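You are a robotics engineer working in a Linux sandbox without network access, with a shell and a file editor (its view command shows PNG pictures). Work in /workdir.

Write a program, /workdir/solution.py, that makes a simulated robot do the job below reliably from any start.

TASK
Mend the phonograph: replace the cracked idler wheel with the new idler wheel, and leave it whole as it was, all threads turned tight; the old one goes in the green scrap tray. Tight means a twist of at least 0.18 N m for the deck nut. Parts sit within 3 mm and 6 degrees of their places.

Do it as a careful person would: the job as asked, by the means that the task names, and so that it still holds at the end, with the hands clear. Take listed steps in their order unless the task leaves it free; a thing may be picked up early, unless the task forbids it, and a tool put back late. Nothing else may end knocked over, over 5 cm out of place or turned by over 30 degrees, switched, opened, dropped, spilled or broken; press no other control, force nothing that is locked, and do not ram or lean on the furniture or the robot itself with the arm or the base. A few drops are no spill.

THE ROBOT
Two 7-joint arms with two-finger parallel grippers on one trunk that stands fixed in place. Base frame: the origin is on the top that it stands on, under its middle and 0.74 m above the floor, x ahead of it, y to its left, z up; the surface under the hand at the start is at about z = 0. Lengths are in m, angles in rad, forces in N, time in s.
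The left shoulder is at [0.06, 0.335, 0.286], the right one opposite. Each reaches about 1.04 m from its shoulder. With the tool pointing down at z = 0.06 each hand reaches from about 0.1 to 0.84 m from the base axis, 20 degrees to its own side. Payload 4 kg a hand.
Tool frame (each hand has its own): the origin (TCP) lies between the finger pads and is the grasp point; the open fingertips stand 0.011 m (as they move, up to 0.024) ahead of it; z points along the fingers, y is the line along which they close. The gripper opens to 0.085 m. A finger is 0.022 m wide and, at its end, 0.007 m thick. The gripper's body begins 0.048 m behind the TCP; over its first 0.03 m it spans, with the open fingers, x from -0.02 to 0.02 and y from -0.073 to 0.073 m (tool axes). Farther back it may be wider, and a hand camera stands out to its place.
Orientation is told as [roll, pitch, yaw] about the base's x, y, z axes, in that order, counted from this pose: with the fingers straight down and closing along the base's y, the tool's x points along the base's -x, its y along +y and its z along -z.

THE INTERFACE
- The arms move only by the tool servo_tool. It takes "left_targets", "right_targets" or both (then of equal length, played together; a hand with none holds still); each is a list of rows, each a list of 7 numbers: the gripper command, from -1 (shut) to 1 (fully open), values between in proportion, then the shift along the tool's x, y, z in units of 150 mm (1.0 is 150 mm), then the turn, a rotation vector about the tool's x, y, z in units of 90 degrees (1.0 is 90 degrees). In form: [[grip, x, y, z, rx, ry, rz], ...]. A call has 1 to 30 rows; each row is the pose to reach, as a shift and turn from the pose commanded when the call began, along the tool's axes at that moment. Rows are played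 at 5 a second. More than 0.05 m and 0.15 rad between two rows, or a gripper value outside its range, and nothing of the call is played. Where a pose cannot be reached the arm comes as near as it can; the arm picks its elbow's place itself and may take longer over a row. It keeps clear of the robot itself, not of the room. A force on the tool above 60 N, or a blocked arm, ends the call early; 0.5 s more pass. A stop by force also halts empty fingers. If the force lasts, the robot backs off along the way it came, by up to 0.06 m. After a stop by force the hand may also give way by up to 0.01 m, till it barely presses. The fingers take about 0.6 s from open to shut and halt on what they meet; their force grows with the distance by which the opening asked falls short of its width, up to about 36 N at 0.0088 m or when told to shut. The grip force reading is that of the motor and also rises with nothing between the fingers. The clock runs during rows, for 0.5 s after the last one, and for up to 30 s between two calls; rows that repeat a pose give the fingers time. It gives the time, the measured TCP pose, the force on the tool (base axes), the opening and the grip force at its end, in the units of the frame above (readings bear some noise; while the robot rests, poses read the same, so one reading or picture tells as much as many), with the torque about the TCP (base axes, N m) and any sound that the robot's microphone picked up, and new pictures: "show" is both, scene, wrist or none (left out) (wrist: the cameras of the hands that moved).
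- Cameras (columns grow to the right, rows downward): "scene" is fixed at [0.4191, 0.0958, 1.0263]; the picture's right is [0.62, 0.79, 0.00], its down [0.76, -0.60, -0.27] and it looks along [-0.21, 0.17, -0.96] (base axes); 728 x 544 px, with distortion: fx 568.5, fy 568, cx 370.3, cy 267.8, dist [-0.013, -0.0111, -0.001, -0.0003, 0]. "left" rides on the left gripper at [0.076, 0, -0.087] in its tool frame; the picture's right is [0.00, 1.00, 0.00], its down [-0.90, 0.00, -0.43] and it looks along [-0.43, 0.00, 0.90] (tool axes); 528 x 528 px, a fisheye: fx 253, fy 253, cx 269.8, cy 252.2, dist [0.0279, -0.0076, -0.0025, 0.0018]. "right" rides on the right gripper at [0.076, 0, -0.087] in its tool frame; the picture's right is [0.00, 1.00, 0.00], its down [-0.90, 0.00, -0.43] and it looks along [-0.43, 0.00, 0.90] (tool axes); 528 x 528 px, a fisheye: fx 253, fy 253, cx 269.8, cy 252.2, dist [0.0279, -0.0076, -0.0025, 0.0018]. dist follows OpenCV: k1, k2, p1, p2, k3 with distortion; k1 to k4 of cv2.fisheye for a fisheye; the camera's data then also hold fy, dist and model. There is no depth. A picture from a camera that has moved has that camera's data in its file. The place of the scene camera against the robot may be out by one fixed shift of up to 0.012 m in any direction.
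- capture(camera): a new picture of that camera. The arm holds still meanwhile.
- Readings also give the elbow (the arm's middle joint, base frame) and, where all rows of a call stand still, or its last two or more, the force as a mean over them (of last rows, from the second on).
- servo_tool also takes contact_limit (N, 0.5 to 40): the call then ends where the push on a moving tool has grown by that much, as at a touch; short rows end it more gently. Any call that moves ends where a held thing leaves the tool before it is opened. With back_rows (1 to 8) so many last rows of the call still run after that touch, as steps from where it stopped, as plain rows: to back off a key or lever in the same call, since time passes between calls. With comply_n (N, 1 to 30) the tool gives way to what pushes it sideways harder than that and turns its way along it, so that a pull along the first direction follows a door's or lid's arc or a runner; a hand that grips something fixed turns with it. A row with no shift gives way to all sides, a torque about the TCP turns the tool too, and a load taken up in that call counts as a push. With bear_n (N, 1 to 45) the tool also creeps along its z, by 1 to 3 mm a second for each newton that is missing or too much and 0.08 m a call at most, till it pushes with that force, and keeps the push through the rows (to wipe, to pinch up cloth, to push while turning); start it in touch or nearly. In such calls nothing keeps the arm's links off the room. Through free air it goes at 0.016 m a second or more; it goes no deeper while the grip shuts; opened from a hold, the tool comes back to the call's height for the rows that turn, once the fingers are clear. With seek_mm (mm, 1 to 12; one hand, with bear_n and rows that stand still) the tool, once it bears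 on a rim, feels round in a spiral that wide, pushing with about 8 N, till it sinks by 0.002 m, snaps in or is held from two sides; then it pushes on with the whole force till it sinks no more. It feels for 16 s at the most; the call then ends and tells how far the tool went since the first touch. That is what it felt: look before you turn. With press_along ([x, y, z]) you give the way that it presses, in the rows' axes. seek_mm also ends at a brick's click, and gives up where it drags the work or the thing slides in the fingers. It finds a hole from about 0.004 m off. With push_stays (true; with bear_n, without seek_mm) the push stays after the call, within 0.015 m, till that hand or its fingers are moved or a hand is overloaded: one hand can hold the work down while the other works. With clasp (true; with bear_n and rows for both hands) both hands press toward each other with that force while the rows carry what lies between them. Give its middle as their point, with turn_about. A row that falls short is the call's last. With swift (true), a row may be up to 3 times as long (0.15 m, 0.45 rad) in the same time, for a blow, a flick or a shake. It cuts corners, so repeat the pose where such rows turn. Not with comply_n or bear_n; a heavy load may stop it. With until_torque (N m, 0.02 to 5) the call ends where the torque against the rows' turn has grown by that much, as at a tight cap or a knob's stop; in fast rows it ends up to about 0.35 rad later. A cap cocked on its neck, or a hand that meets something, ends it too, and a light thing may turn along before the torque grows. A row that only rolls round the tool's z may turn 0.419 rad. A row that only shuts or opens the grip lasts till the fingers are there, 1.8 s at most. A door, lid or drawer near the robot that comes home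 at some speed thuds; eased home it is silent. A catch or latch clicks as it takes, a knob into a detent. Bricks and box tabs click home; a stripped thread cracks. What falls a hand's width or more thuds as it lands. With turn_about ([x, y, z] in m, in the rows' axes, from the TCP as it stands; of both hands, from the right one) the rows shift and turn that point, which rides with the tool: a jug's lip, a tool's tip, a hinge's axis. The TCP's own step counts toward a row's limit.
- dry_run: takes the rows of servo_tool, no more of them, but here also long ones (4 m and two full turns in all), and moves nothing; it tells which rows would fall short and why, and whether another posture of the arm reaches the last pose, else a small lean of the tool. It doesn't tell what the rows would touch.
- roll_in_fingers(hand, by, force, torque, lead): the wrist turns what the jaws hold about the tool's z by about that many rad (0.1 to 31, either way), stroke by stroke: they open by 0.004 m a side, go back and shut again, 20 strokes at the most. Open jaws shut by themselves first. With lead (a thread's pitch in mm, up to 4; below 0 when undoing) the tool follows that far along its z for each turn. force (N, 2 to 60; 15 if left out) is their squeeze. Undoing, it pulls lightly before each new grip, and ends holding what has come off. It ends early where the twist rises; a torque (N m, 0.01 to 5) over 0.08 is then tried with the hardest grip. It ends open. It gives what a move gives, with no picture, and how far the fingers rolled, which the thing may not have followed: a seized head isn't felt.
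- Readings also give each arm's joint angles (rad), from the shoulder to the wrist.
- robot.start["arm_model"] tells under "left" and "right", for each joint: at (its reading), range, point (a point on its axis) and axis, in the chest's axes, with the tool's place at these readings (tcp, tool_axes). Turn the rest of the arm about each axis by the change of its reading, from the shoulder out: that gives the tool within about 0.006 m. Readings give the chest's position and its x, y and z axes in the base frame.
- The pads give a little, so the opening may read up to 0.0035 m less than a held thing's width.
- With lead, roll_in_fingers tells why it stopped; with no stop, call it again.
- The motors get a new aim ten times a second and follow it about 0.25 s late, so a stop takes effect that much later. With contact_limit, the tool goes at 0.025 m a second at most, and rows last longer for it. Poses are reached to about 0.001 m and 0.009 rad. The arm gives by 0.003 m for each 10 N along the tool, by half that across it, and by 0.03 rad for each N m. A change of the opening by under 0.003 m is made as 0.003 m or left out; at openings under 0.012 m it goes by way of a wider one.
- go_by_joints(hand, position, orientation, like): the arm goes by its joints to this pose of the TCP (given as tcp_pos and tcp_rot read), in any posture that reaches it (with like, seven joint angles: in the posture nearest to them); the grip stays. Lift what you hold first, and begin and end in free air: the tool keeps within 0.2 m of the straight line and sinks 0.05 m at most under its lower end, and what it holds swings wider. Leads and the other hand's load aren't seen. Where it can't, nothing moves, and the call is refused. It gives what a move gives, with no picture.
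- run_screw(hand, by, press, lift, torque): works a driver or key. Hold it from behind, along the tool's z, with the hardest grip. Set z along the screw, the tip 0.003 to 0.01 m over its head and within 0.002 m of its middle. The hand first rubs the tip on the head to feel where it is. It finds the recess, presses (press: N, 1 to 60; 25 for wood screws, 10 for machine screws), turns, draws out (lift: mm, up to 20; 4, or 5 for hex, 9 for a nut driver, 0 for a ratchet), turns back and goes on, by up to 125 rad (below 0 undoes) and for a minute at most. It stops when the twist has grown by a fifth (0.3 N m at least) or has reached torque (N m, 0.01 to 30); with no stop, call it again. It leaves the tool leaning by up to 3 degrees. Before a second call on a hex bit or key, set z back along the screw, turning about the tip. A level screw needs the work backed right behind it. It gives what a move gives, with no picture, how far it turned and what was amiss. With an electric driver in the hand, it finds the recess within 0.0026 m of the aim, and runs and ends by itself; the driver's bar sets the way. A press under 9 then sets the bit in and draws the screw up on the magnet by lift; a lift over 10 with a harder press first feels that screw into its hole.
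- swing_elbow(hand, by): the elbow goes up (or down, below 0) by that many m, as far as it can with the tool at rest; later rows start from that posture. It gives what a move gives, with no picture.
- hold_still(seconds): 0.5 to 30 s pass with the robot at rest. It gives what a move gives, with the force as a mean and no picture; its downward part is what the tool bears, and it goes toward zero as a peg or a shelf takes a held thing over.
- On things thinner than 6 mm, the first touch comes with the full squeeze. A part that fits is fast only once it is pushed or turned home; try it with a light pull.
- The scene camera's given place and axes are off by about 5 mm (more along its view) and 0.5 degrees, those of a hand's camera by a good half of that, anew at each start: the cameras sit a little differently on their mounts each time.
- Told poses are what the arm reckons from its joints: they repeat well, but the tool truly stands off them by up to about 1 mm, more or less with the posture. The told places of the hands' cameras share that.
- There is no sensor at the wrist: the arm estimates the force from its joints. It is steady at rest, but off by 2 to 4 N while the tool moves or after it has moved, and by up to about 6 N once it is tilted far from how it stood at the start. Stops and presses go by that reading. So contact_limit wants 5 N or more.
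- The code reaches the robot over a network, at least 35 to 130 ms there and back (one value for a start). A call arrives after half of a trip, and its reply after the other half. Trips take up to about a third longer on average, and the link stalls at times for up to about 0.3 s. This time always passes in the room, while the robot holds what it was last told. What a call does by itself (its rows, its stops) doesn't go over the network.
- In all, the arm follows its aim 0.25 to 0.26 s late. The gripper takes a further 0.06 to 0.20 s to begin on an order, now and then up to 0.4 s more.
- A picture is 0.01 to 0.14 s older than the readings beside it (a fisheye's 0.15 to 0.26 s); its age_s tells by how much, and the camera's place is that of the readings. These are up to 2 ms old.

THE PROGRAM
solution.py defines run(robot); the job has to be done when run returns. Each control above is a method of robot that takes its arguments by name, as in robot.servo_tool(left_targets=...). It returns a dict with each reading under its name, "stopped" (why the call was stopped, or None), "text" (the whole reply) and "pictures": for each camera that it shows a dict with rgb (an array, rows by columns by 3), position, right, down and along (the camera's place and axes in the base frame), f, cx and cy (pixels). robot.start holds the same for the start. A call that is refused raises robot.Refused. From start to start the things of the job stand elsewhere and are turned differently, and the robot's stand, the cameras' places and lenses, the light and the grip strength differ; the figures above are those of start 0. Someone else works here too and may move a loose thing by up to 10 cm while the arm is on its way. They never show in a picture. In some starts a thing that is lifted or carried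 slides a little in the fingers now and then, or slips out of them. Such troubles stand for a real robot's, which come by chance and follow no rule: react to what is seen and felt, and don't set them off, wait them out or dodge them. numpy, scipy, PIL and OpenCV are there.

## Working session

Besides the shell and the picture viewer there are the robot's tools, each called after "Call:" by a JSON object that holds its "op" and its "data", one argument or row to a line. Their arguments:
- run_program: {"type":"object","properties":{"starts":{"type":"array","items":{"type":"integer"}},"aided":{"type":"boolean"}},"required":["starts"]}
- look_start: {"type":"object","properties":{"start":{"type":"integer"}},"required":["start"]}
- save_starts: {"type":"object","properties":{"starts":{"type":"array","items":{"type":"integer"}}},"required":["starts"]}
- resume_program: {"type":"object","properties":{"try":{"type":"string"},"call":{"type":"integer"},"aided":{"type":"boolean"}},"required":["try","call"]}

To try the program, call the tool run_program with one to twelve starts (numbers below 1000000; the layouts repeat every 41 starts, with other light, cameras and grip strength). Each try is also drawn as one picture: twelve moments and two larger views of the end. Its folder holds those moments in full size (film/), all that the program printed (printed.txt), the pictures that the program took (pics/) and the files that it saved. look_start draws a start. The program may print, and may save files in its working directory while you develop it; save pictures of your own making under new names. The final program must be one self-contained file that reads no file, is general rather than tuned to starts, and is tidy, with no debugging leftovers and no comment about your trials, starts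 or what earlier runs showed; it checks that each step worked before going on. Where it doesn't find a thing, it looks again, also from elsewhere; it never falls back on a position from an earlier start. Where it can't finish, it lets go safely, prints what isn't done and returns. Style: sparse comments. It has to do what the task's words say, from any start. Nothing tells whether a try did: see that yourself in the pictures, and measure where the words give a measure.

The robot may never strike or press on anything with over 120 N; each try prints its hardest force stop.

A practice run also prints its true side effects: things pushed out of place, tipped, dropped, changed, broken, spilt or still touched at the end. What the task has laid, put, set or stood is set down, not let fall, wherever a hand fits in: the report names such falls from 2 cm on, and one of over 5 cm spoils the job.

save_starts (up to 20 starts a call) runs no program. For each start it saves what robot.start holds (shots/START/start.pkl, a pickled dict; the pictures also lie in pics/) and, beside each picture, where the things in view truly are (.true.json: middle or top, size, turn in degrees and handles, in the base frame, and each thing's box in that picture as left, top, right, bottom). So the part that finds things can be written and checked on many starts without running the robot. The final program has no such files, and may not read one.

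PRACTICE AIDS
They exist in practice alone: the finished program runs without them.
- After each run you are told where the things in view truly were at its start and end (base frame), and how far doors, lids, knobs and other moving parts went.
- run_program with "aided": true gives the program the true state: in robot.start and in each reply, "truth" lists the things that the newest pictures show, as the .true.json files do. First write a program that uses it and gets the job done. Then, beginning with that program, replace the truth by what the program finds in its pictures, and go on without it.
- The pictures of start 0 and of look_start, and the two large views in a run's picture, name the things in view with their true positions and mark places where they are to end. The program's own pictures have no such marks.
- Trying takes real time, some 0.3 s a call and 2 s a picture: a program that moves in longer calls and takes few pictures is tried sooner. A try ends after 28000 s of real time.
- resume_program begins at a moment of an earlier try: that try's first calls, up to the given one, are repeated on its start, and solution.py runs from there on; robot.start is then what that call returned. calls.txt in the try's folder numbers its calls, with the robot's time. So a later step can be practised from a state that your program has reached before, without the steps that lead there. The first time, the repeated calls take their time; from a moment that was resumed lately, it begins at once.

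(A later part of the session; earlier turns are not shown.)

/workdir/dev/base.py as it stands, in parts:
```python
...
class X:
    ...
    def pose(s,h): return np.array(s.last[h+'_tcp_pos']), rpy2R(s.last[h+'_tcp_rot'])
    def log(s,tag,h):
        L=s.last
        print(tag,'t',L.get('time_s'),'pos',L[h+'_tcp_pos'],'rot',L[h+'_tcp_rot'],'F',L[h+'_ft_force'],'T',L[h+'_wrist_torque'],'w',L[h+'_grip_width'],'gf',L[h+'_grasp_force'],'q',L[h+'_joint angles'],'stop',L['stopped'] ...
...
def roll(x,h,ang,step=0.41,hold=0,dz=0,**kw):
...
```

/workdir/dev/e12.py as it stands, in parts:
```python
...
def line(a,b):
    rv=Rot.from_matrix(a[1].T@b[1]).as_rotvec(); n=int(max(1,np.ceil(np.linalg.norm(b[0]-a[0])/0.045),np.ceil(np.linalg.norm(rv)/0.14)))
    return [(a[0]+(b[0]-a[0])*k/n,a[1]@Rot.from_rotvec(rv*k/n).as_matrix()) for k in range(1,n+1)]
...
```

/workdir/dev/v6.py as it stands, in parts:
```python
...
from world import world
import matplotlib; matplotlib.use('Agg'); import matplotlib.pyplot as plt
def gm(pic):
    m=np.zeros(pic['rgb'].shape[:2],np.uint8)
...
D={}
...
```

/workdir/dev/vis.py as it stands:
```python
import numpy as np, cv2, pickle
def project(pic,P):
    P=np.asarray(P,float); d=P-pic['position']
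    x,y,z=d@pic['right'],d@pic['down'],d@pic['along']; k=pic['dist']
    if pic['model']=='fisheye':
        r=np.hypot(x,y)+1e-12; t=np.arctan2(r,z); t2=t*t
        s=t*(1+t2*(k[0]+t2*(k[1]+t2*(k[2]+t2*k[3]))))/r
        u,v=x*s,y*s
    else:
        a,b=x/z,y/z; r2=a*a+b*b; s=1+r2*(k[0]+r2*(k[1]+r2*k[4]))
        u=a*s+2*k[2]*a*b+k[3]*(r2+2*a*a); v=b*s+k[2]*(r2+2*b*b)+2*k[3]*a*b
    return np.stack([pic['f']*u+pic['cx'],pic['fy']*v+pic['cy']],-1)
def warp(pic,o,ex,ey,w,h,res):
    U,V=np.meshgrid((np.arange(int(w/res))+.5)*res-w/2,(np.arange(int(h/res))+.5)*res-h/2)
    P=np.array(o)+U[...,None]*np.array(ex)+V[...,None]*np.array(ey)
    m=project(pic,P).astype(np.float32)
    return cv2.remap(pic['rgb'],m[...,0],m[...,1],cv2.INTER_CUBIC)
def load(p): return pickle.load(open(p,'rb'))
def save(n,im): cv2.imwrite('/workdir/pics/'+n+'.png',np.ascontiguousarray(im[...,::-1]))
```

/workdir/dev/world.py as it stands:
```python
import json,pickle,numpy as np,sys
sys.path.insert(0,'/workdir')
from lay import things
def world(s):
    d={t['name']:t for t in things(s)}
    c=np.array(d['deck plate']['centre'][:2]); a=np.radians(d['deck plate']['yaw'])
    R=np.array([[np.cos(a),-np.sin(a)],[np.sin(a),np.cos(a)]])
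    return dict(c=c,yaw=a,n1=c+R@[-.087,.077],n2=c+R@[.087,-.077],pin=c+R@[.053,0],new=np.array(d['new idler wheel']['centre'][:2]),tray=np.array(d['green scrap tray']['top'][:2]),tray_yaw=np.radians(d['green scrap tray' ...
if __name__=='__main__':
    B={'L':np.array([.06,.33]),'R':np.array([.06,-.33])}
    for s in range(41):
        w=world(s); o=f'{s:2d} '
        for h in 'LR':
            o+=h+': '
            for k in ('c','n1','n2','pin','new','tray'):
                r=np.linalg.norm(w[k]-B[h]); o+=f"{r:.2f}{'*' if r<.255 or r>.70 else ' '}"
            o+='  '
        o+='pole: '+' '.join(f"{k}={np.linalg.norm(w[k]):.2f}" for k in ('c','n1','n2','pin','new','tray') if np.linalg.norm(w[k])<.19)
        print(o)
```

View /workdir/pics/a.png

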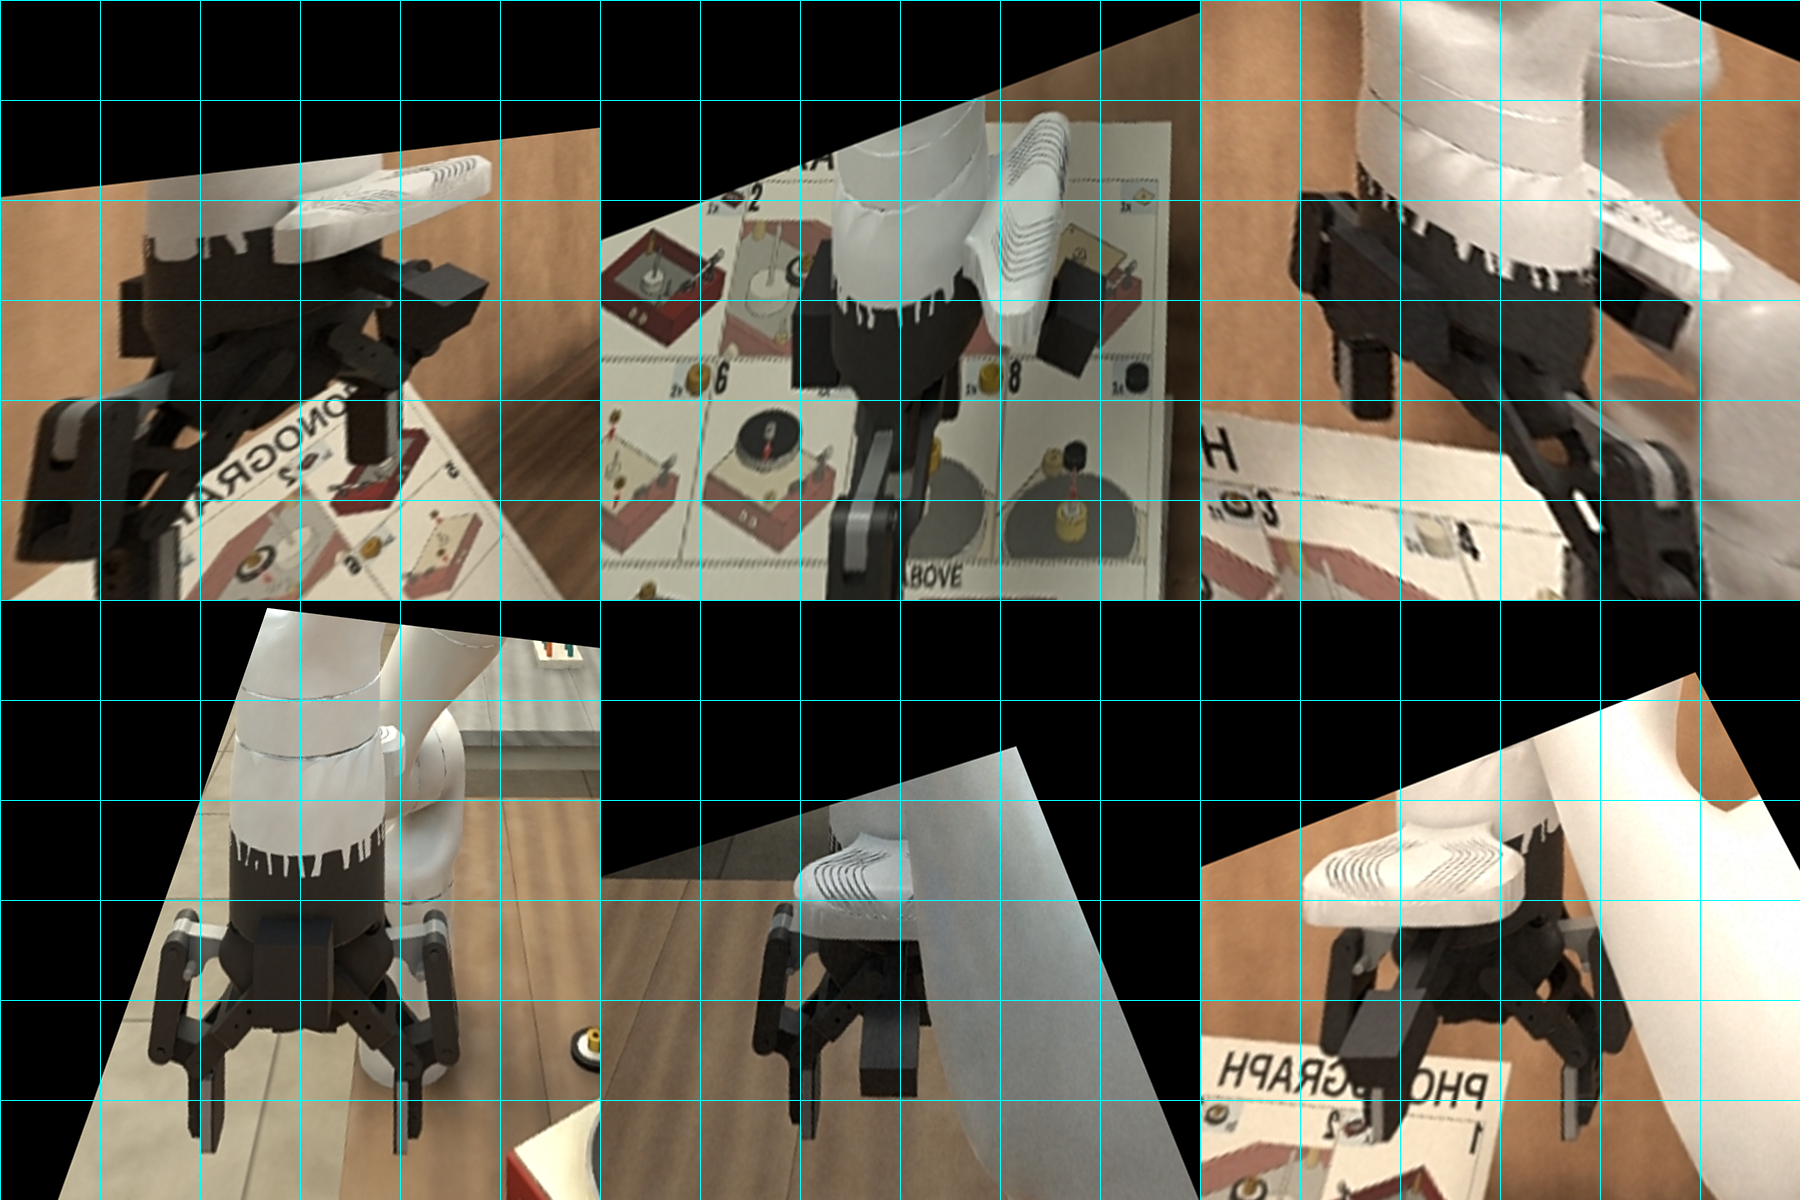

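```bash
cd /workdir && python3 - <<'E'
s=open('dev/v6.py').read()
s=s.replace("import matplotlib; matplotlib.use('Agg'); import matplotlib.pyplot as plt\n","")
s=s[:s.index('fig,ax')]+'''
col=dict(wood=(180,120,60),deck=(0,200,200),red=(255,0,0),mat=(0,0,0),tray=(0,160,0),nut=(230,190,0),cap=(0,0,255))
def panel(fx,xr,yr):
    im=np.full((520,520,3),255,np.uint8); P=lambda x,y:(int((x-xr[0])/(xr[1]-xr[0])*520),int(520-(y-yr[0])/(yr[1]-yr[0])*520))
    for g in np.arange(-3,7,.25):
        cv2.line(im,P(g,yr[0]),P(g,yr[1]),(220,)*3); cv2.line(im,P(xr[0],g),P(xr[1],g),(220,)*3)
        cv2.putText(im,str(g),(P(g,0)[0],515),0,.33,(0,0,0)); cv2.putText(im,str(g),(0,P(0,g)[1]),0,.33,(0,0,0))
    for k,v in D.items():
        for r in np.vstack(v): cv2.circle(im,P(*fx(r)),1,col[k],-1)
    return im
save('a',np.hstack([panel(lambda r:(r[1],r[2]),(-.9,1.4),(-.3,2)),panel(lambda r:(r[1]+r[2],r[0]),(-.4,2),(3,5.7)),panel(lambda r:(r[4]+r[5],r[3]),(-1,1.5),(-1.5,1.2))]))
'''
open('dev/v6.py','w').write(s)
E
python3 dev/v6.py
```

```text
(no output)
```

View /workdir/pics/a.png

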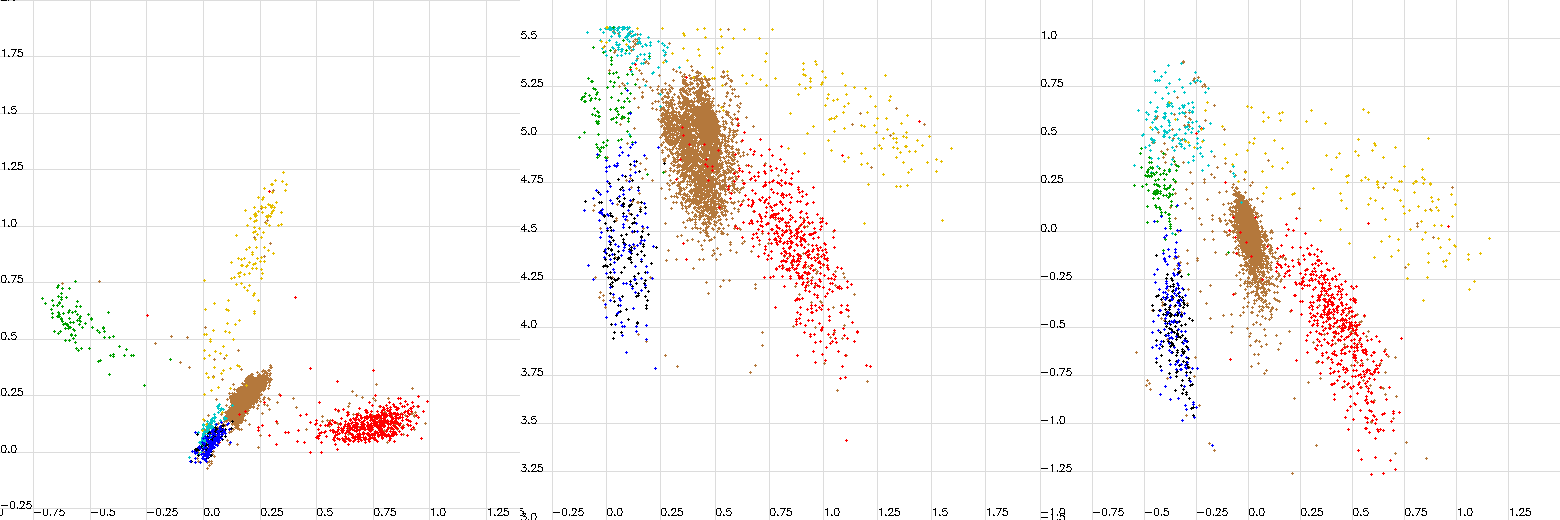

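```bash
cd /workdir && cat > dev/v7.py <<'E'
import sys; sys.path.insert(0,'dev')
from vis import *
from world import world
T=[]
def grid(im,res,step):
    h,w=im.shape[:2]; k=step/res
    for i in range(-10,11):
        cv2.line(im,(int(w/2+i*k),0),(int(w/2+i*k),h),(0,255,255),1); cv2.line(im,(0,int(h/2+i*k)),(w,int(h/2+i*k)),(0,255,255),1)
    return im
for s,n in ((29,'survey_right'),(6,'survey_left'),(6,'scene'),(4,'survey_right')):
    w=world(s); L=w['leaf']; a=np.radians(L['yaw']); R=np.array([[np.cos(a),-np.sin(a),0],[np.sin(a),np.cos(a),0],[0,0,1]]); c=np.array(L['centre'])*[1,1,0]
    pic=load(f'runs/015_start{s}/{n}.pkl'); im=cv2.resize(pic['rgb'],None,fx=2,fy=2,interpolation=cv2.INTER_CUBIC)
    def ln(A,B,col):
        uv=project(pic,c+np.linspace(A,B,20)@R.T)*2+.5; cv2.polylines(im,[uv.round().astype(int)],False,col,1)
    ty=0.04
    for x in(-.21,.21): ln([x,-.0965,0],[x,ty,.265],(255,0,255)); ln([x,-.0965,0],[x,.0965,0],(0,255,255)); ln([x,.0965,0],[x,.0965,.265],(0,0,255))
    ln([-.21,-.0965,0],[.21,-.0965,0],(255,0,255)); ln([-.21,ty,.265],[.21,ty,.265],(255,0,255));ln([-.21,.0965,.265],[.21,.0965,.265],(0,0,255))
    u,v=(project(pic,c+[0,0,.1])*2).astype(int); im=np.pad(im,((300,300),(300,300),(0,0))); T.append(im[v+50:v+550,u+50:u+550])
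top=np.hstack(T)
w=world(16); a=w['yaw']; ex=np.array([np.cos(a),np.sin(a),0]); ey=np.array([np.sin(a),-np.cos(a),0]); T=[]
for n,z in (('c2',.075),('c1',.055)):
    pic=load(f'runs/015_start16/{n}.pkl'); T.append(grid(warp(pic,np.r_[w['c'],z]+ex*.05,ex,ey,.333,.25,.000333),.000333,.05)[:750,:1000])
save('a',np.vstack([top,np.hstack(T)]))
E
python3 dev/v7.py
```

```text
(no output)
```

View /workdir/pics/a.png

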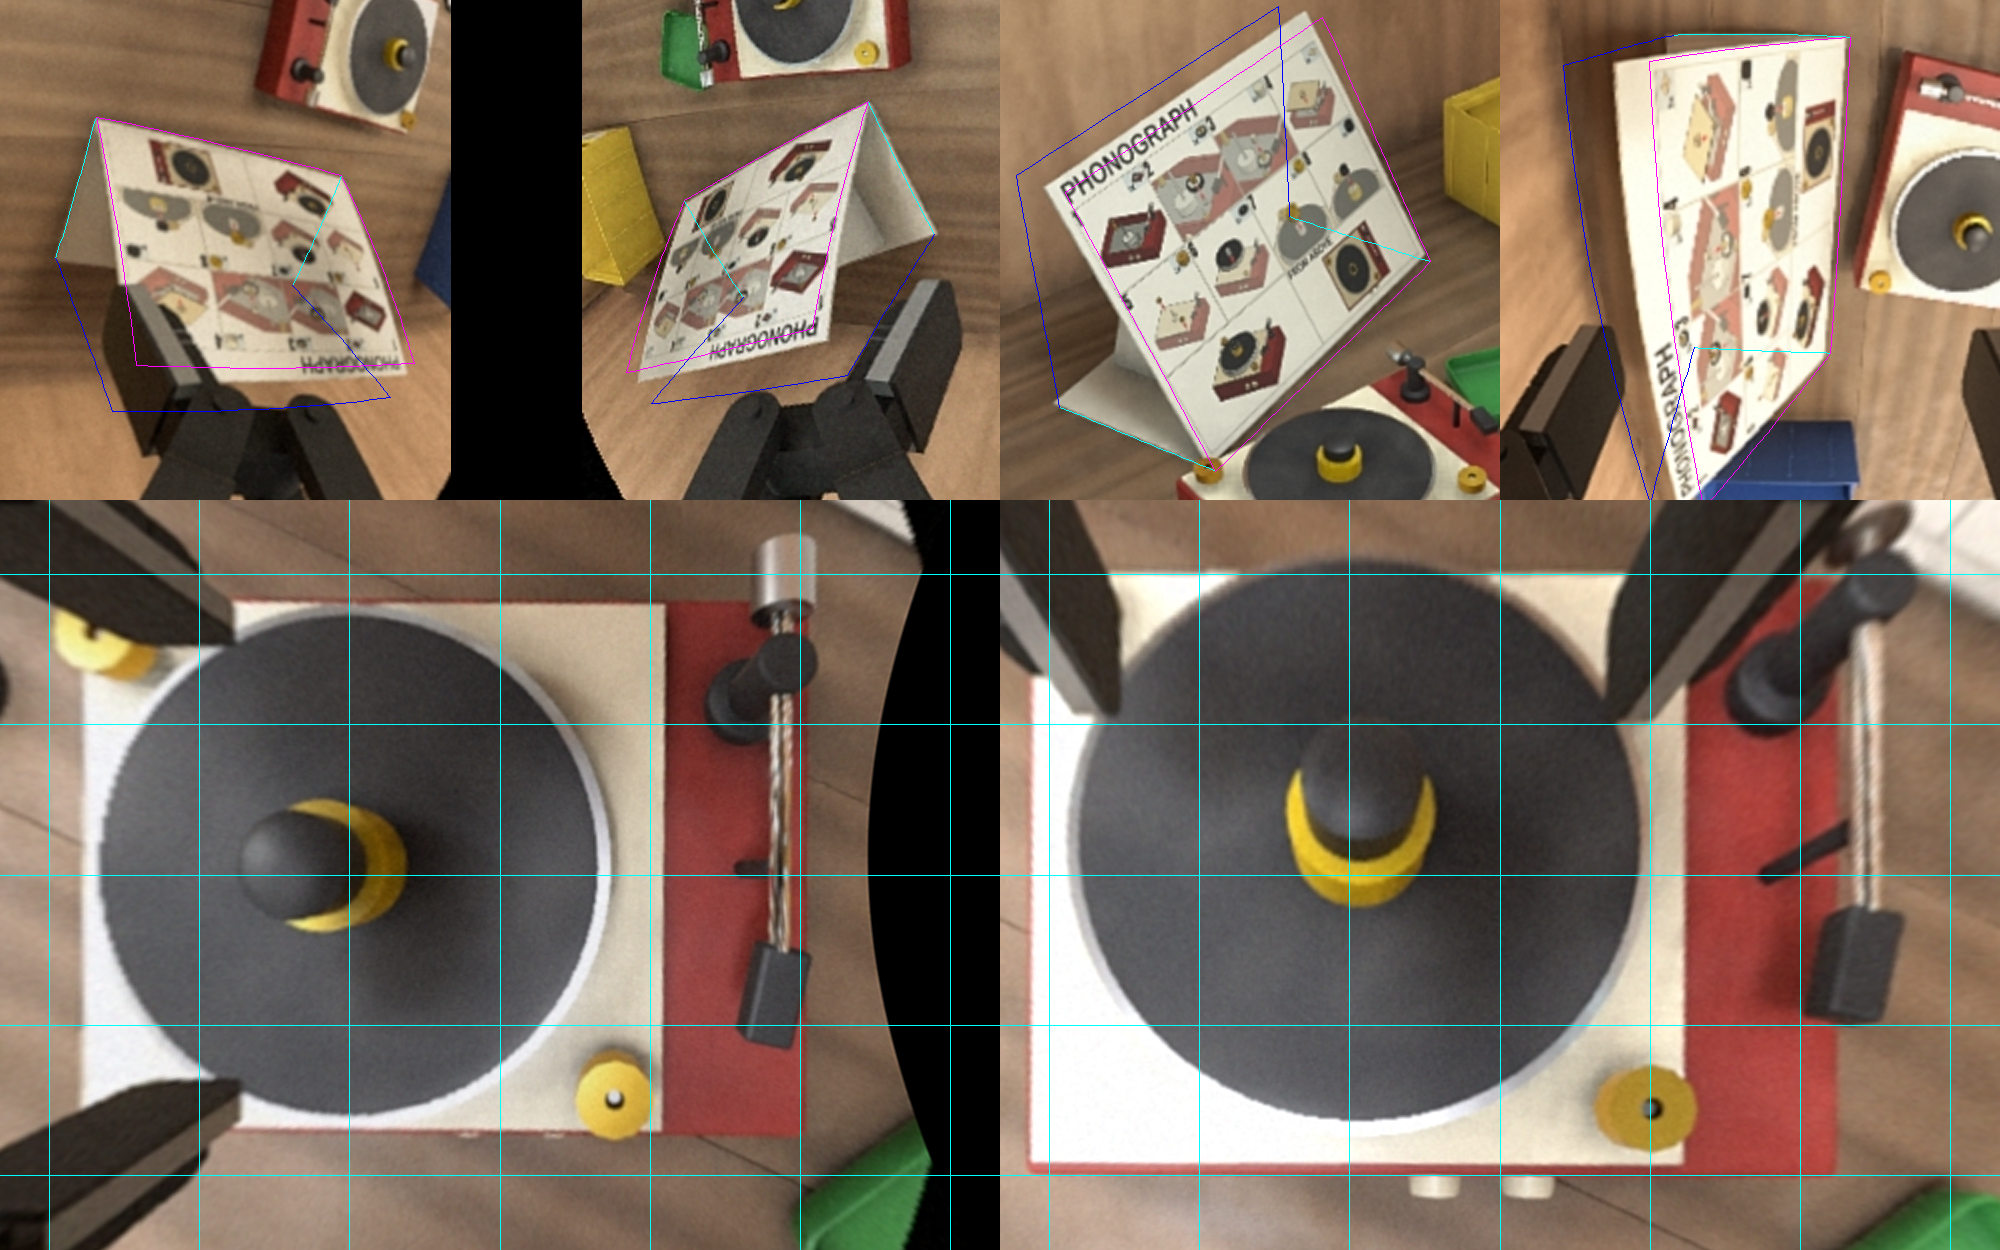

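```bash
mkdir -p /workdir/src && cd /workdir && cat > src/a_head.py <<'E'
"""Replaces the idler wheel of a phonograph: strips it, swaps the wheel and builds it up again."""
from dataclasses import dataclass, field

import cv2
import numpy as np
from scipy import ndimage
from scipy.optimize import least_squares
from scipy.spatial.transform import Rotation

UP = np.array([0.0, 0.0, 1.0])
FLIP = np.diag([-1.0, 1.0, -1.0])
HANDS = ("left", "right")


class Trouble(Exception):
    """A step that could not be done."""


def wrap(angle):
    return (angle + np.pi) % (2 * np.pi) - np.pi


def ramp(value, low, high):
    return np.clip((value - low) / (high - low), 0, 1)


def turn(axis, angle):
    angle = np.asarray(angle, float)
    c, s = np.cos(angle), np.sin(angle)
    i, j = (axis + 1) % 3, (axis + 2) % 3
    m = np.zeros(angle.shape + (3, 3))
    m[..., axis, axis] = 1
    m[..., i, i], m[..., i, j], m[..., j, i], m[..., j, j] = c, -s, s, c
    return m


def carry(pose, points):
    """Takes points from the frame of a pose [x, y, z, yaw] to the base frame."""
    return pose[:3] + np.asarray(points, float) @ turn(2, pose[3]).T


def lattice(*axes):
    return np.stack(np.meshgrid(*axes, indexing="ij"), -1).reshape(-1, len(axes))


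def hoop(radius, z, count=12):
    angle = np.arange(count) * 2 * np.pi / count
    return np.stack([radius * np.cos(angle), radius * np.sin(angle), np.full(count, z)], 1)


def frame(half_x, half_y, z, count=5):
    share = np.linspace(-0.85, 0.85, count)
    return np.vstack([lattice(share * half_x, [-half_y, half_y], [z]), lattice([-half_x, half_x], share * half_y, [z])])


E
cat > src/b_arm.py <<'E'
# ---------------------------------------------------------------- arm and hand

SHOULDER = {"left": np.array([0.06, 0.33, 0.286]), "right": np.array([0.06, -0.33, 0.286])}
UPPER_ARM, FOREARM, WRIST = 0.4208, 0.3143, 0.3095
JOINT_SIGN = {"left": np.array([-1, 1, 1, 1, 1, 1, 1]), "right": np.array([1, 1, -1, 1, -1, 1, -1])}
FULL_OPENING = 0.085


def forward(hand, joints):
    """TCP, tool axes, elbow and wrist for these joint angles."""
    q = np.asarray(joints, float) * JOINT_SIGN[hand]
    r = turn(2, q[..., 0]) @ turn(1, q[..., 1])
    elbow = SHOULDER[hand] + UPPER_ARM * r[..., 2]
    r = r @ turn(2, q[..., 2]) @ turn(1, q[..., 3])
    wrist = elbow + FOREARM * r[..., 2]
    r = r @ turn(2, q[..., 4]) @ turn(1, q[..., 5]) @ turn(2, q[..., 6] + np.pi)
    return wrist + WRIST * r[..., 2], r, elbow, wrist


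def inverse(hand, pos, rot):
    """Joint angles of the posture with the highest elbow."""
    d = pos - WRIST * rot[..., 2] - SHOULDER[hand]
    span = np.linalg.norm(d, axis=-1)
    azimuth = np.arctan2(d[..., 1], d[..., 0])
    bend = np.arccos(np.clip((span**2 - UPPER_ARM**2 - FOREARM**2) / (2 * UPPER_ARM * FOREARM), -1, 1))
    lift = np.arccos(d[..., 2] / span) - np.arctan2(FOREARM * np.sin(bend), UPPER_ARM + FOREARM * np.cos(bend))
    m = np.swapaxes(turn(2, azimuth) @ turn(1, lift + bend), -1, -2) @ rot @ turn(2, np.pi)
    q5 = np.arctan2(m[..., 1, 2], m[..., 0, 2])
    q6 = np.arccos(np.clip(m[..., 2, 2], -1, 1))
    m = np.swapaxes(turn(2, q5) @ turn(1, q6), -1, -2) @ m
    q7 = np.arctan2(m[..., 1, 0], m[..., 0, 0])
    return np.stack([azimuth, lift, 0 * lift, bend, q5, q6, q7], -1) * JOINT_SIGN[hand]


def tool_axes(yaw, lean):
    """Fingers down, turned about the vertical by yaw and leant about their closing line."""
    return turn(2, yaw) @ FLIP @ turn(1, lean)


def fingertip(opening):
    """How far the fingertips stand ahead of the TCP."""
    return np.sqrt(0.0571**2 - (opening / 2 - 0.005) ** 2) - 0.0325


E
cat > src/c_vision.py <<'E'
# ---------------------------------------------------------------- pictures


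class View:
    """A picture with its camera. The mount is a shift and a turn that correct the camera's told place."""

    def __init__(self, picture, mount=None):
        self.lens = picture
        self.rgb = picture["rgb"].astype(np.float32)
        axes = np.stack([picture[key] for key in ("right", "down", "along")], 1)
        self.told = np.asarray(picture["position"], float), Rotation.from_matrix(axes).as_matrix()
        self.mount = np.zeros(6) if mount is None else mount
        self.fisheye = picture.get("model") == "fisheye"
        self.free = np.zeros(self.rgb.shape[:2], np.uint8)
        self.free[4:-4, 4:-4] = 1
        if self.fisheye:
            v, u = np.indices(self.free.shape)
            self.free[np.hypot(u - picture["cx"], v - picture["cy"]) > 1.04 * picture["f"]] = 0
        self.tones = None

    def camera(self, mount=None):
        mount = self.mount if mount is None else mount
        position, axes = self.told
        return position + axes @ mount[:3], axes @ Rotation.from_rotvec(mount[3:]).as_matrix()

    def project(self, points, mount=None):
        position, axes = self.camera(mount)
        x, y, z = np.moveaxis((points - position) @ axes, -1, 0)
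        lens = self.lens
        k = lens.get("dist", np.zeros(5))
        if self.fisheye:
            r = np.hypot(x, y) + 1e-12
            t = np.minimum(np.arctan2(r, z), 1.6)
            gain = t * np.polyval([*k[3::-1], 1], t * t) / r
            u, v = x * gain, y * gain
        else:
            a, b = (np.clip(w / np.maximum(z, 1e-6), -1, 1) for w in (x, y))
            r2 = a * a + b * b
            gain = np.polyval([k[4], k[1], k[0], 1], r2)
            u = a * gain + 2 * k[2] * a * b + k[3] * (r2 + 2 * a * a)
            v = b * gain + k[2] * (r2 + 2 * b * b) + 2 * k[3] * a * b
        return np.stack([lens["f"] * u + lens["cx"], lens.get("fy", lens["f"]) * v + lens["cy"]], -1)

    def hide(self, points, margin=4):
        hull = cv2.convexHull(np.round(self.project(points)).astype(np.int32))
        cv2.fillConvexPoly(self.free, hull, 0)
        cv2.polylines(self.free, [hull], True, 0, 2 * margin)

    def hide_hand(self, pos, rot, opening):
        tip, inner = fingertip(opening), opening / 2
        pad = lattice([-0.011, 0.011], [inner, inner + 0.008], [tip, tip - 0.038])
        link = np.vstack([lattice([-0.014, 0.014], [inner, inner + 0.017], [tip - 0.031]),
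                          lattice([-0.02, 0.02], [inner + 0.008, inner + 0.032], [tip - 0.046]),
                          lattice([-0.02, 0.02], [0.0, 0.07], [-0.07])])
        for shape in (pad, link):
            for side in (1, -1):
                self.hide(pos + shape * [1, side, 1] @ rot.T)
        self.free[int(self.project(pos + rot @ [-0.02, 0, -0.045])[1]):] = 0

    @staticmethod
    def read(image, pixels, order=cv2.INTER_LINEAR):
        flat = pixels.reshape(-1, pixels.shape[-2], 2).astype(np.float32)
        return cv2.remap(image, flat, None, order).reshape(pixels.shape[:-1] + image.shape[2:])

    def sees(self, pixels):
        return self.read(self.free, pixels, cv2.INTER_NEAREST) > 0

    def tone(self, name):
        """How much each pixel is of this colour, from 0 to 1. The table's wood sets the white and the light."""
        if self.tones is None:
            red, light, blue = np.moveaxis(np.log(cv2.GaussianBlur(self.rgb, (0, 0), 0.6) + 4), -1, 0)
            warmth, tint = red - blue, 2 * light - red - blue
            table = self.project(lattice(np.linspace(0, 0.65, 66), np.linspace(-0.6, 0.6, 121), [0.0]))
            w, t, g = (self.read(m, table)[self.sees(table)] for m in (warmth, tint, light))
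            woody = (w > 0.2) & (w < 0.8) & (abs(t - 0.03) < 0.13)
            if woody.sum() > 30:
                woody &= w > np.percentile(w[woody], 80) - 0.12
                usual = [np.median(m[woody]) for m in (w, t, g)]
            else:
                usual = [0.45, 0.03, 4.9]
            warmth, tint, light = warmth - usual[0], tint - usual[1], light - usual[2]
            untinted = ramp(abs(tint), 0.25, 0.12)
            plain = ramp(warmth, -0.12, -0.24) * untinted
            self.tones = {
                "wood": ramp(warmth, -0.22, -0.12) * ramp(warmth, 0.45, 0.3) * ramp(abs(tint), 0.16, 0.09),
                "plain": plain,
                "pale": plain * ramp(light, -0.05, 0.25),
                "dark": ramp(light, -0.1, -0.5) * ramp(warmth, 0.0, -0.15),
                "red": ramp(tint, -0.2, -0.4) * ramp(warmth, -0.1, 0.1),
                "green": ramp(tint, 0.3, 0.6) * ramp(warmth, -0.05, -0.25),
                "yellow": ramp(tint, 0.1, 0.25) * ramp(warmth, -0.2, 0.0),
                "blue": ramp(warmth, -0.75, -1.0),
            }
        if name.startswith("not "):
            return 1 - self.tones[name[4:]]
        return self.tones[name]


def top_view(views, tone, points, unseen):
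    """The mean tone at these points, over the views that show them."""
    total, count = 0.05 * unseen, 0.05
    for view in views:
        pixels = view.project(points)
        seen = view.sees(pixels)
        total, count = total + seen * view.read(view.tone(tone), pixels), count + seen
    return (total / count).astype(np.float32)


def floor_grid(centre, cells, step):
    axis = np.arange(-cells, cells + 1) * step
    return (lattice(axis, axis, [0.0]) + [*centre[:2], 0]).reshape(len(axis), len(axis), 3)


def sweep(views, pattern, centre, reach, step, yaws=(0.0,), allowed=None):
    """The pose on the table at which the pattern's points best show their tones, and its score from 0 to 1."""
    inner = int(reach / step)
    rim = int(max(np.hypot(*points[:, :2].T).max() for _, points in pattern) / step) + 2
    grid = floor_grid(centre, inner + rim, step)
    maps = {(tone, z): top_view(views, tone, grid + z * UP, 0.4) for tone, points in pattern for z in set(points[:, 2])}
    size = 2 * inner + 1
    places = grid[rim:-rim, rim:-rim]
    weight = 1.0 if allowed is None else allowed(places)
    best = None, 0.0
    for yaw in yaws:
        score = weight
        for tone, points in pattern:
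            cells = np.round(points @ turn(2, yaw).T / step).astype(int) + rim
            score = score * sum(maps[tone, z][i:i + size, j:j + size] for (i, j, _), z in zip(cells, points[:, 2])) / len(points)
        peak = np.unravel_index(np.argmax(score), score.shape)
        value = score[peak] ** (1 / len(pattern))
        if value > best[1]:
            plateau = (score > 0.97 * score[peak]) & (np.linalg.norm(places - places[peak], axis=-1) < 6 * step)
            best = np.array([*places[plateau].mean(0), yaw]), value
    return best


# An edge is a row of: x, y, outward normal (2), its height where that side faces the camera and
# where it faces away (NaN: not to be seen), and the colour step from outside to inside (3).
LIGHTER = np.array([0.3, 0.65, 0.7])
DARKER = -np.full(3, 0.58)
GREYER = np.array([-0.85, -0.2, 0.45])
PALER = np.array([-0.3, 0.45, 0.85])
YELLOWER = np.array([0.4, 0.4, -0.8])


def circle(radius, near, far, step, centre=(0.0, 0.0)):
    normals = hoop(1.0, 0.0, int(np.clip(radius * 2500, 16, 90)))[:, :2]
    return np.hstack([centre + radius * normals, normals, np.tile([near, far, *step], (len(normals), 1))])


def rectangle(x_range, y_range, near, far, step):
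    rows = []
    for axis, (own, other) in enumerate([(x_range, y_range), (y_range, x_range)]):
        for level, sign in zip(own, (-1, 1)):
            for along in np.linspace(other[0] + 0.006, other[1] - 0.006, 36):
                rows.append([*np.roll([level, along], axis), *np.roll([sign, 0], axis), near, far, *step])
    return np.array(rows)


def facing(view, edges, pose, mount=None):
    """The edge points that this view shows: local place, normal in the picture and colour step."""
    eye = (view.camera(mount)[0] - pose[:3]) @ turn(2, pose[3])
    near = np.sum(edges[:, 2:4] * (eye[:2] - edges[:, :2]), 1) > 0
    points = np.c_[edges[:, :2], np.where(near, edges[:, 4], edges[:, 5])]
    keep = ~np.isnan(points[:, 2])
    points, edges = points[keep], edges[keep]
    pixels = view.project(carry(pose, points), mount)
    along = view.project(carry(pose, points + 1e-4 * np.c_[-edges[:, 3], edges[:, 2], 0 * points[:, 2]]), mount) - pixels
    normals = along[:, ::-1] * [-1, 1] / np.linalg.norm(along, axis=1, keepdims=True)
    keep = view.sees(pixels)
    return points[keep], normals[keep], edges[keep, 6:]


def snap(view, edges, pose, reach, step, turns=(0.0,)):
    """The pose nearby at which the edges meet the most contrast."""
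    points, normals, steps = facing(view, edges, pose)
    if len(points) < 8:
        return pose
    smooth = cv2.GaussianBlur(view.rgb, (0, 0), 1.0)
    slopes = [cv2.Sobel(smooth, cv2.CV_32F, *way, scale=0.125) * view.free[..., None] for way in ((1, 0), (0, 1))]
    shifts = floor_grid((0, 0), int(reach / step), step).reshape(-1, 3)
    scores = []
    for angle in turns:
        pixels = view.project(carry(pose + [0, 0, 0, angle], points) + shifts[:, None])
        slope = sum(view.read(slopes[i], pixels) * normals[:, i, None] for i in (0, 1))
        scores.append(np.tanh(-np.sum(slope * steps, -1) / 12).mean(1))
    i, j = np.unravel_index(np.argmax(scores), (len(turns), len(shifts)))
    return pose + [*shifts[j], turns[i]]


def match(view, edges, pose, mount, span):
    """For each edge point: where the picture shows it, searched along its normal, and how clearly."""
    points, normals, steps = facing(view, edges, pose, mount)
    if len(points) == 0:
        return points, normals, np.zeros((0, 2)), np.zeros(0)
    pixels = view.project(carry(pose, points), mount)
    offsets = np.arange(-span - 2, span + 2.01, 0.25)
    profile = np.sum(view.read(view.rgb, pixels[:, None] + offsets[:, None] * normals[:, None]) * steps[:, None], -1)
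    slope = -4 * ndimage.gaussian_filter1d(profile, 2.5, axis=1, order=1, mode="nearest")
    peak = 8 + np.argmax((slope * np.exp(-0.5 * (offsets / span) ** 2))[:, 8:-8], 1)
    window = np.clip(slope - 0.4 * slope[np.arange(len(peak)), peak, None], 0, None)
    window *= abs(np.arange(len(offsets)) - peak[:, None]) <= 7
    shift = window @ offsets / (window.sum(1) + 1e-9)
    found = pixels + shift[:, None] * normals
    return points, normals, found, ramp(slope[np.arange(len(peak)), peak], 2, 10) * view.sees(found)


def refine(views, edges, pose, pose_spread, mount_spread=None, spans=(3, 2, 1.5)):
    """Fits the pose, and the camera's mount if asked. Also gives the share of edge points that agree."""
    spread = np.r_[pose_spread, np.zeros(6) if mount_spread is None else mount_spread]
    loose = spread > 0
    prior = np.r_[pose, views[0].mount]
    state = prior.copy()

    def unpack(values):
        full = prior.copy()
        full[loose] += values * spread[loose]
        return full

    def misses(full):
        return np.concatenate([np.sum((view.project(carry(full[:4], points), full[4:]) - found) * normals, 1)
                               for view, (points, normals, found, _) in zip(views, matches)])

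    for span in spans:
        matches = [match(view, edges, state[:4], state[4:], span) for view in views]
        clarity = np.concatenate([m[3] for m in matches])
        if clarity.sum() < 6:
            return pose, views[0].mount, 0.0
        fit = least_squares(lambda v: np.r_[misses(unpack(v)) * clarity, 0.7 * v], (state - prior)[loose] / spread[loose],
                            loss="soft_l1" if span > 2 else "cauchy", f_scale=0.5, max_nfev=20)
        state = unpack(fit.x)
    return state[:4], state[4:], float(np.mean((abs(misses(state)) < 1.0) & (clarity > 0.2)))


E
cat > src/d_things.py <<'E'
# ---------------------------------------------------------------- how things look

NOWHERE = np.nan
ALL_YAWS = np.radians(np.arange(-180, 180, 4))
STUDS = np.array([[-0.087, 0.077], [0.087, -0.077]])
PIN = np.array([0.053, 0.0])


def sheet(across, up):
    """Points on the leaflet's sloping page; up runs from 0 at its foot to 1 at its top."""
    return np.array([[x, -0.0965 + 0.16 * s, round(0.265 * s, 3)] for x, s in lattice(across, up)])


CASE_PATTERN = [
    ("red", lattice([0.113, 0.12, 0.153], np.linspace(-0.09, 0.09, 7), [0.055])),
    ("plain", lattice(np.linspace(-0.085, 0.075, 5), np.linspace(-0.075, 0.075, 4), [0.06])),
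    ("not plain", frame(0.116, 0.106, 0.06)),
    ("not red", lattice([0.175], np.linspace(-0.09, 0.09, 5), [0.0])),
]
TRAY_PATTERN = [("green", frame(0.042, 0.042, 0.02)), ("not green", frame(0.06, 0.06, 0.02))]
LEAFLET_PATTERN = [
    ("pale", sheet([-0.2, 0.2], [0.04, 0.25, 0.5, 0.75, 0.96])),
    ("plain", sheet(np.linspace(-0.18, 0.18, 7), [0.04, 0.96])),
    ("not wood", sheet(np.linspace(-0.16, 0.16, 5), [0.25, 0.5, 0.75])),
    ("not plain", np.vstack([sheet([-0.23, 0.23], [0.25, 0.5, 0.75, 0.96]), sheet(np.linspace(-0.18, 0.18, 5), [-0.05, 1.06])])),
]
WHEEL_PATTERN = [("dark", hoop(0.0205, 0.007)), ("pale", hoop(0.012, 0.008)), ("wood", hoop(0.036, 0.0))]
E
cat > dev/lib.py <<'E'
import sys,glob,pickle,time
sys.path.insert(0,'/workdir/dev')
exec(''.join(open(f).read() for f in sorted(glob.glob('/workdir/src/[a-z]_*.py'))))
from vis import load,save
from world import world
np.set_printoptions(precision=2,suppress=True,linewidth=170)
def mkview(pic,read=None,mount=None):
    read=read or pic['read']; v=View(pic,mount)
    if v.fisheye:
        h=min(HANDS,key=lambda h:np.linalg.norm(np.array(read[h+'_tcp_pos'])-pic['position']))
        v.hand=h; v.pos=np.array(read[h+'_tcp_pos']); v.rot=Rotation.from_euler('xyz',read[h+'_tcp_rot']).as_matrix()@FLIP
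        v.hide_hand(v.pos,v.rot,read[h+'_grip_width'])
    return v
def lv(p,mount=None): return mkview(load(p),mount=mount)
def startviews(s):
    st=load(f'/workdir/shots/{s}/start.pkl'); return [mkview(st['pictures'][c],st) for c in('left','right','scene')]
S12=[0,1,4,6,9,10,16,21,26,29,34,38]
E
cat > dev/t1.py <<'E'
exec(open('dev/lib.py').read())
T=[]
for p in ['runs/015_start0/survey_left.pkl','runs/015_start9/c2.pkl','runs/006_start3/7.pkl','runs/010_start3/9.pkl']:
    v=lv(p); im=(v.rgb*(0.5+0.5*v.free[...,None])+(1-v.free[...,None])*[0,0,90]).clip(0,255).astype(np.uint8)
    cls=sum(v.tone(k)[...,None]*np.array(c) for k,c in dict(wood=(150,90,40),plain=(90,90,90),pale=(160,160,160),red=(255,0,0),green=(0,200,0),yellow=(255,255,0),blue=(0,0,255),dark=(-60,-60,0)).items())
    T.append(np.vstack([im,cls.clip(0,255).astype(np.uint8)]))
save('a',cv2.resize(np.hstack(T),None,fx=.8,fy=.8))
for s in S12:
    w=world(s); V=[lv(f'runs/015_start{s}/{n}.pkl') for n in('survey_left','survey_right')]; t=time.time()
    p,sc=max((sweep([v],CASE_PATTERN,(0.35,0),0.6,0.006,ALL_YAWS) for v in V),key=lambda r:r[1])
    o=f"{s} case {(p[:2]-w['c'])*1e3} {np.degrees(wrap(p[3]-w['yaw'])):.0f} {sc:.2f}"
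    p,sc=max((sweep([v],TRAY_PATTERN,(0.3,0),0.7,0.005,ALL_YAWS[:23]) for v in V),key=lambda r:r[1])
    o+=f" tray {(p[:2]-w['tray'])*1e3} {sc:.2f}"
    p,sc=max((sweep([v],WHEEL_PATTERN,(0.3,0),0.7,0.002) for v in V),key=lambda r:r[1])
    o+=f" wheel {(p[:2]-w['new'])*1e3} {sc:.2f}"
    p,sc=sweep(V+startviews(s)[:2],LEAFLET_PATTERN,w['c'],0.65,0.008,ALL_YAWS)
    if w['leaf']: o+=f" leaf {(p[:2]-w['leaf']['centre'][:2])*1e3} {np.degrees(wrap(p[3]-np.radians(w['leaf']['yaw']))):.0f} {sc:.2f}"
    print(o,round(time.time()-t,1))
E
python3 dev/t1.py
```

```text
0 case [1. 3.] 2 0.94 tray [ 2. -1.] 0.97 wheel [-1. -1.] 0.84 1.0
1 case [-5.  2.] 1 0.95 tray [-3.83 -0.83] 0.97 wheel [-5.  2.] 0.69 0.8
4 case [ 4. -5.] 2 0.91 tray [-4.  1.] 0.97 wheel [ 2. -8.] 0.67 leaf [-4. -2.] 2 0.90 0.8
6 case [-0. -2.] 0 0.94 tray [-1.67  0.17] 0.97 wheel [ 1. -7.] 0.81 leaf [-4.  4.] -1 0.89 0.8
9 case [-7.  3.] 1 0.90 tray [-4.   0.5] 0.97 wheel [-8. -7.] 0.58 leaf [-9.  4.] 2 0.89 0.8
10 case [2. 0.] -1 0.95 tray [2.67 3.17] 0.97 wheel [5. 1.] 0.76 leaf [ 0. -3.] 0 0.92 0.8
16 case [-16.  -4.] 1 0.92 tray [-4.67 -1.67] 0.97 wheel [ 0. -2.] 0.70 leaf [-13.   4.] -151 0.73 0.8
21 case [-8. -1.] 0 0.92 tray [ 2. -1.] 0.97 wheel [-1.  0.] 0.59 0.8
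26 case [-1. -4.] 0 0.94 tray [-6.5  2. ] 0.97 wheel [-2.  2.] 0.86 leaf [ 4. -5.] 1 0.86 0.8
29 case [ 1. -2.] 0 0.95 tray [-4.75  0.  ] 0.97 wheel [-3.  1.] 0.70 leaf [-6. -4.] -1 0.94 0.9
34 case [ 3. -1.] -1 0.93 tray [ 6. -1.] 0.97 wheel [ 5. -5.] 0.63 leaf [1. 1.] 2 0.94 0.7
38 case [-0. -1.] -2 0.91 tray [2.   1.25] 0.97 wheel [ 784.67 -123.33] 0.50 0.7
```

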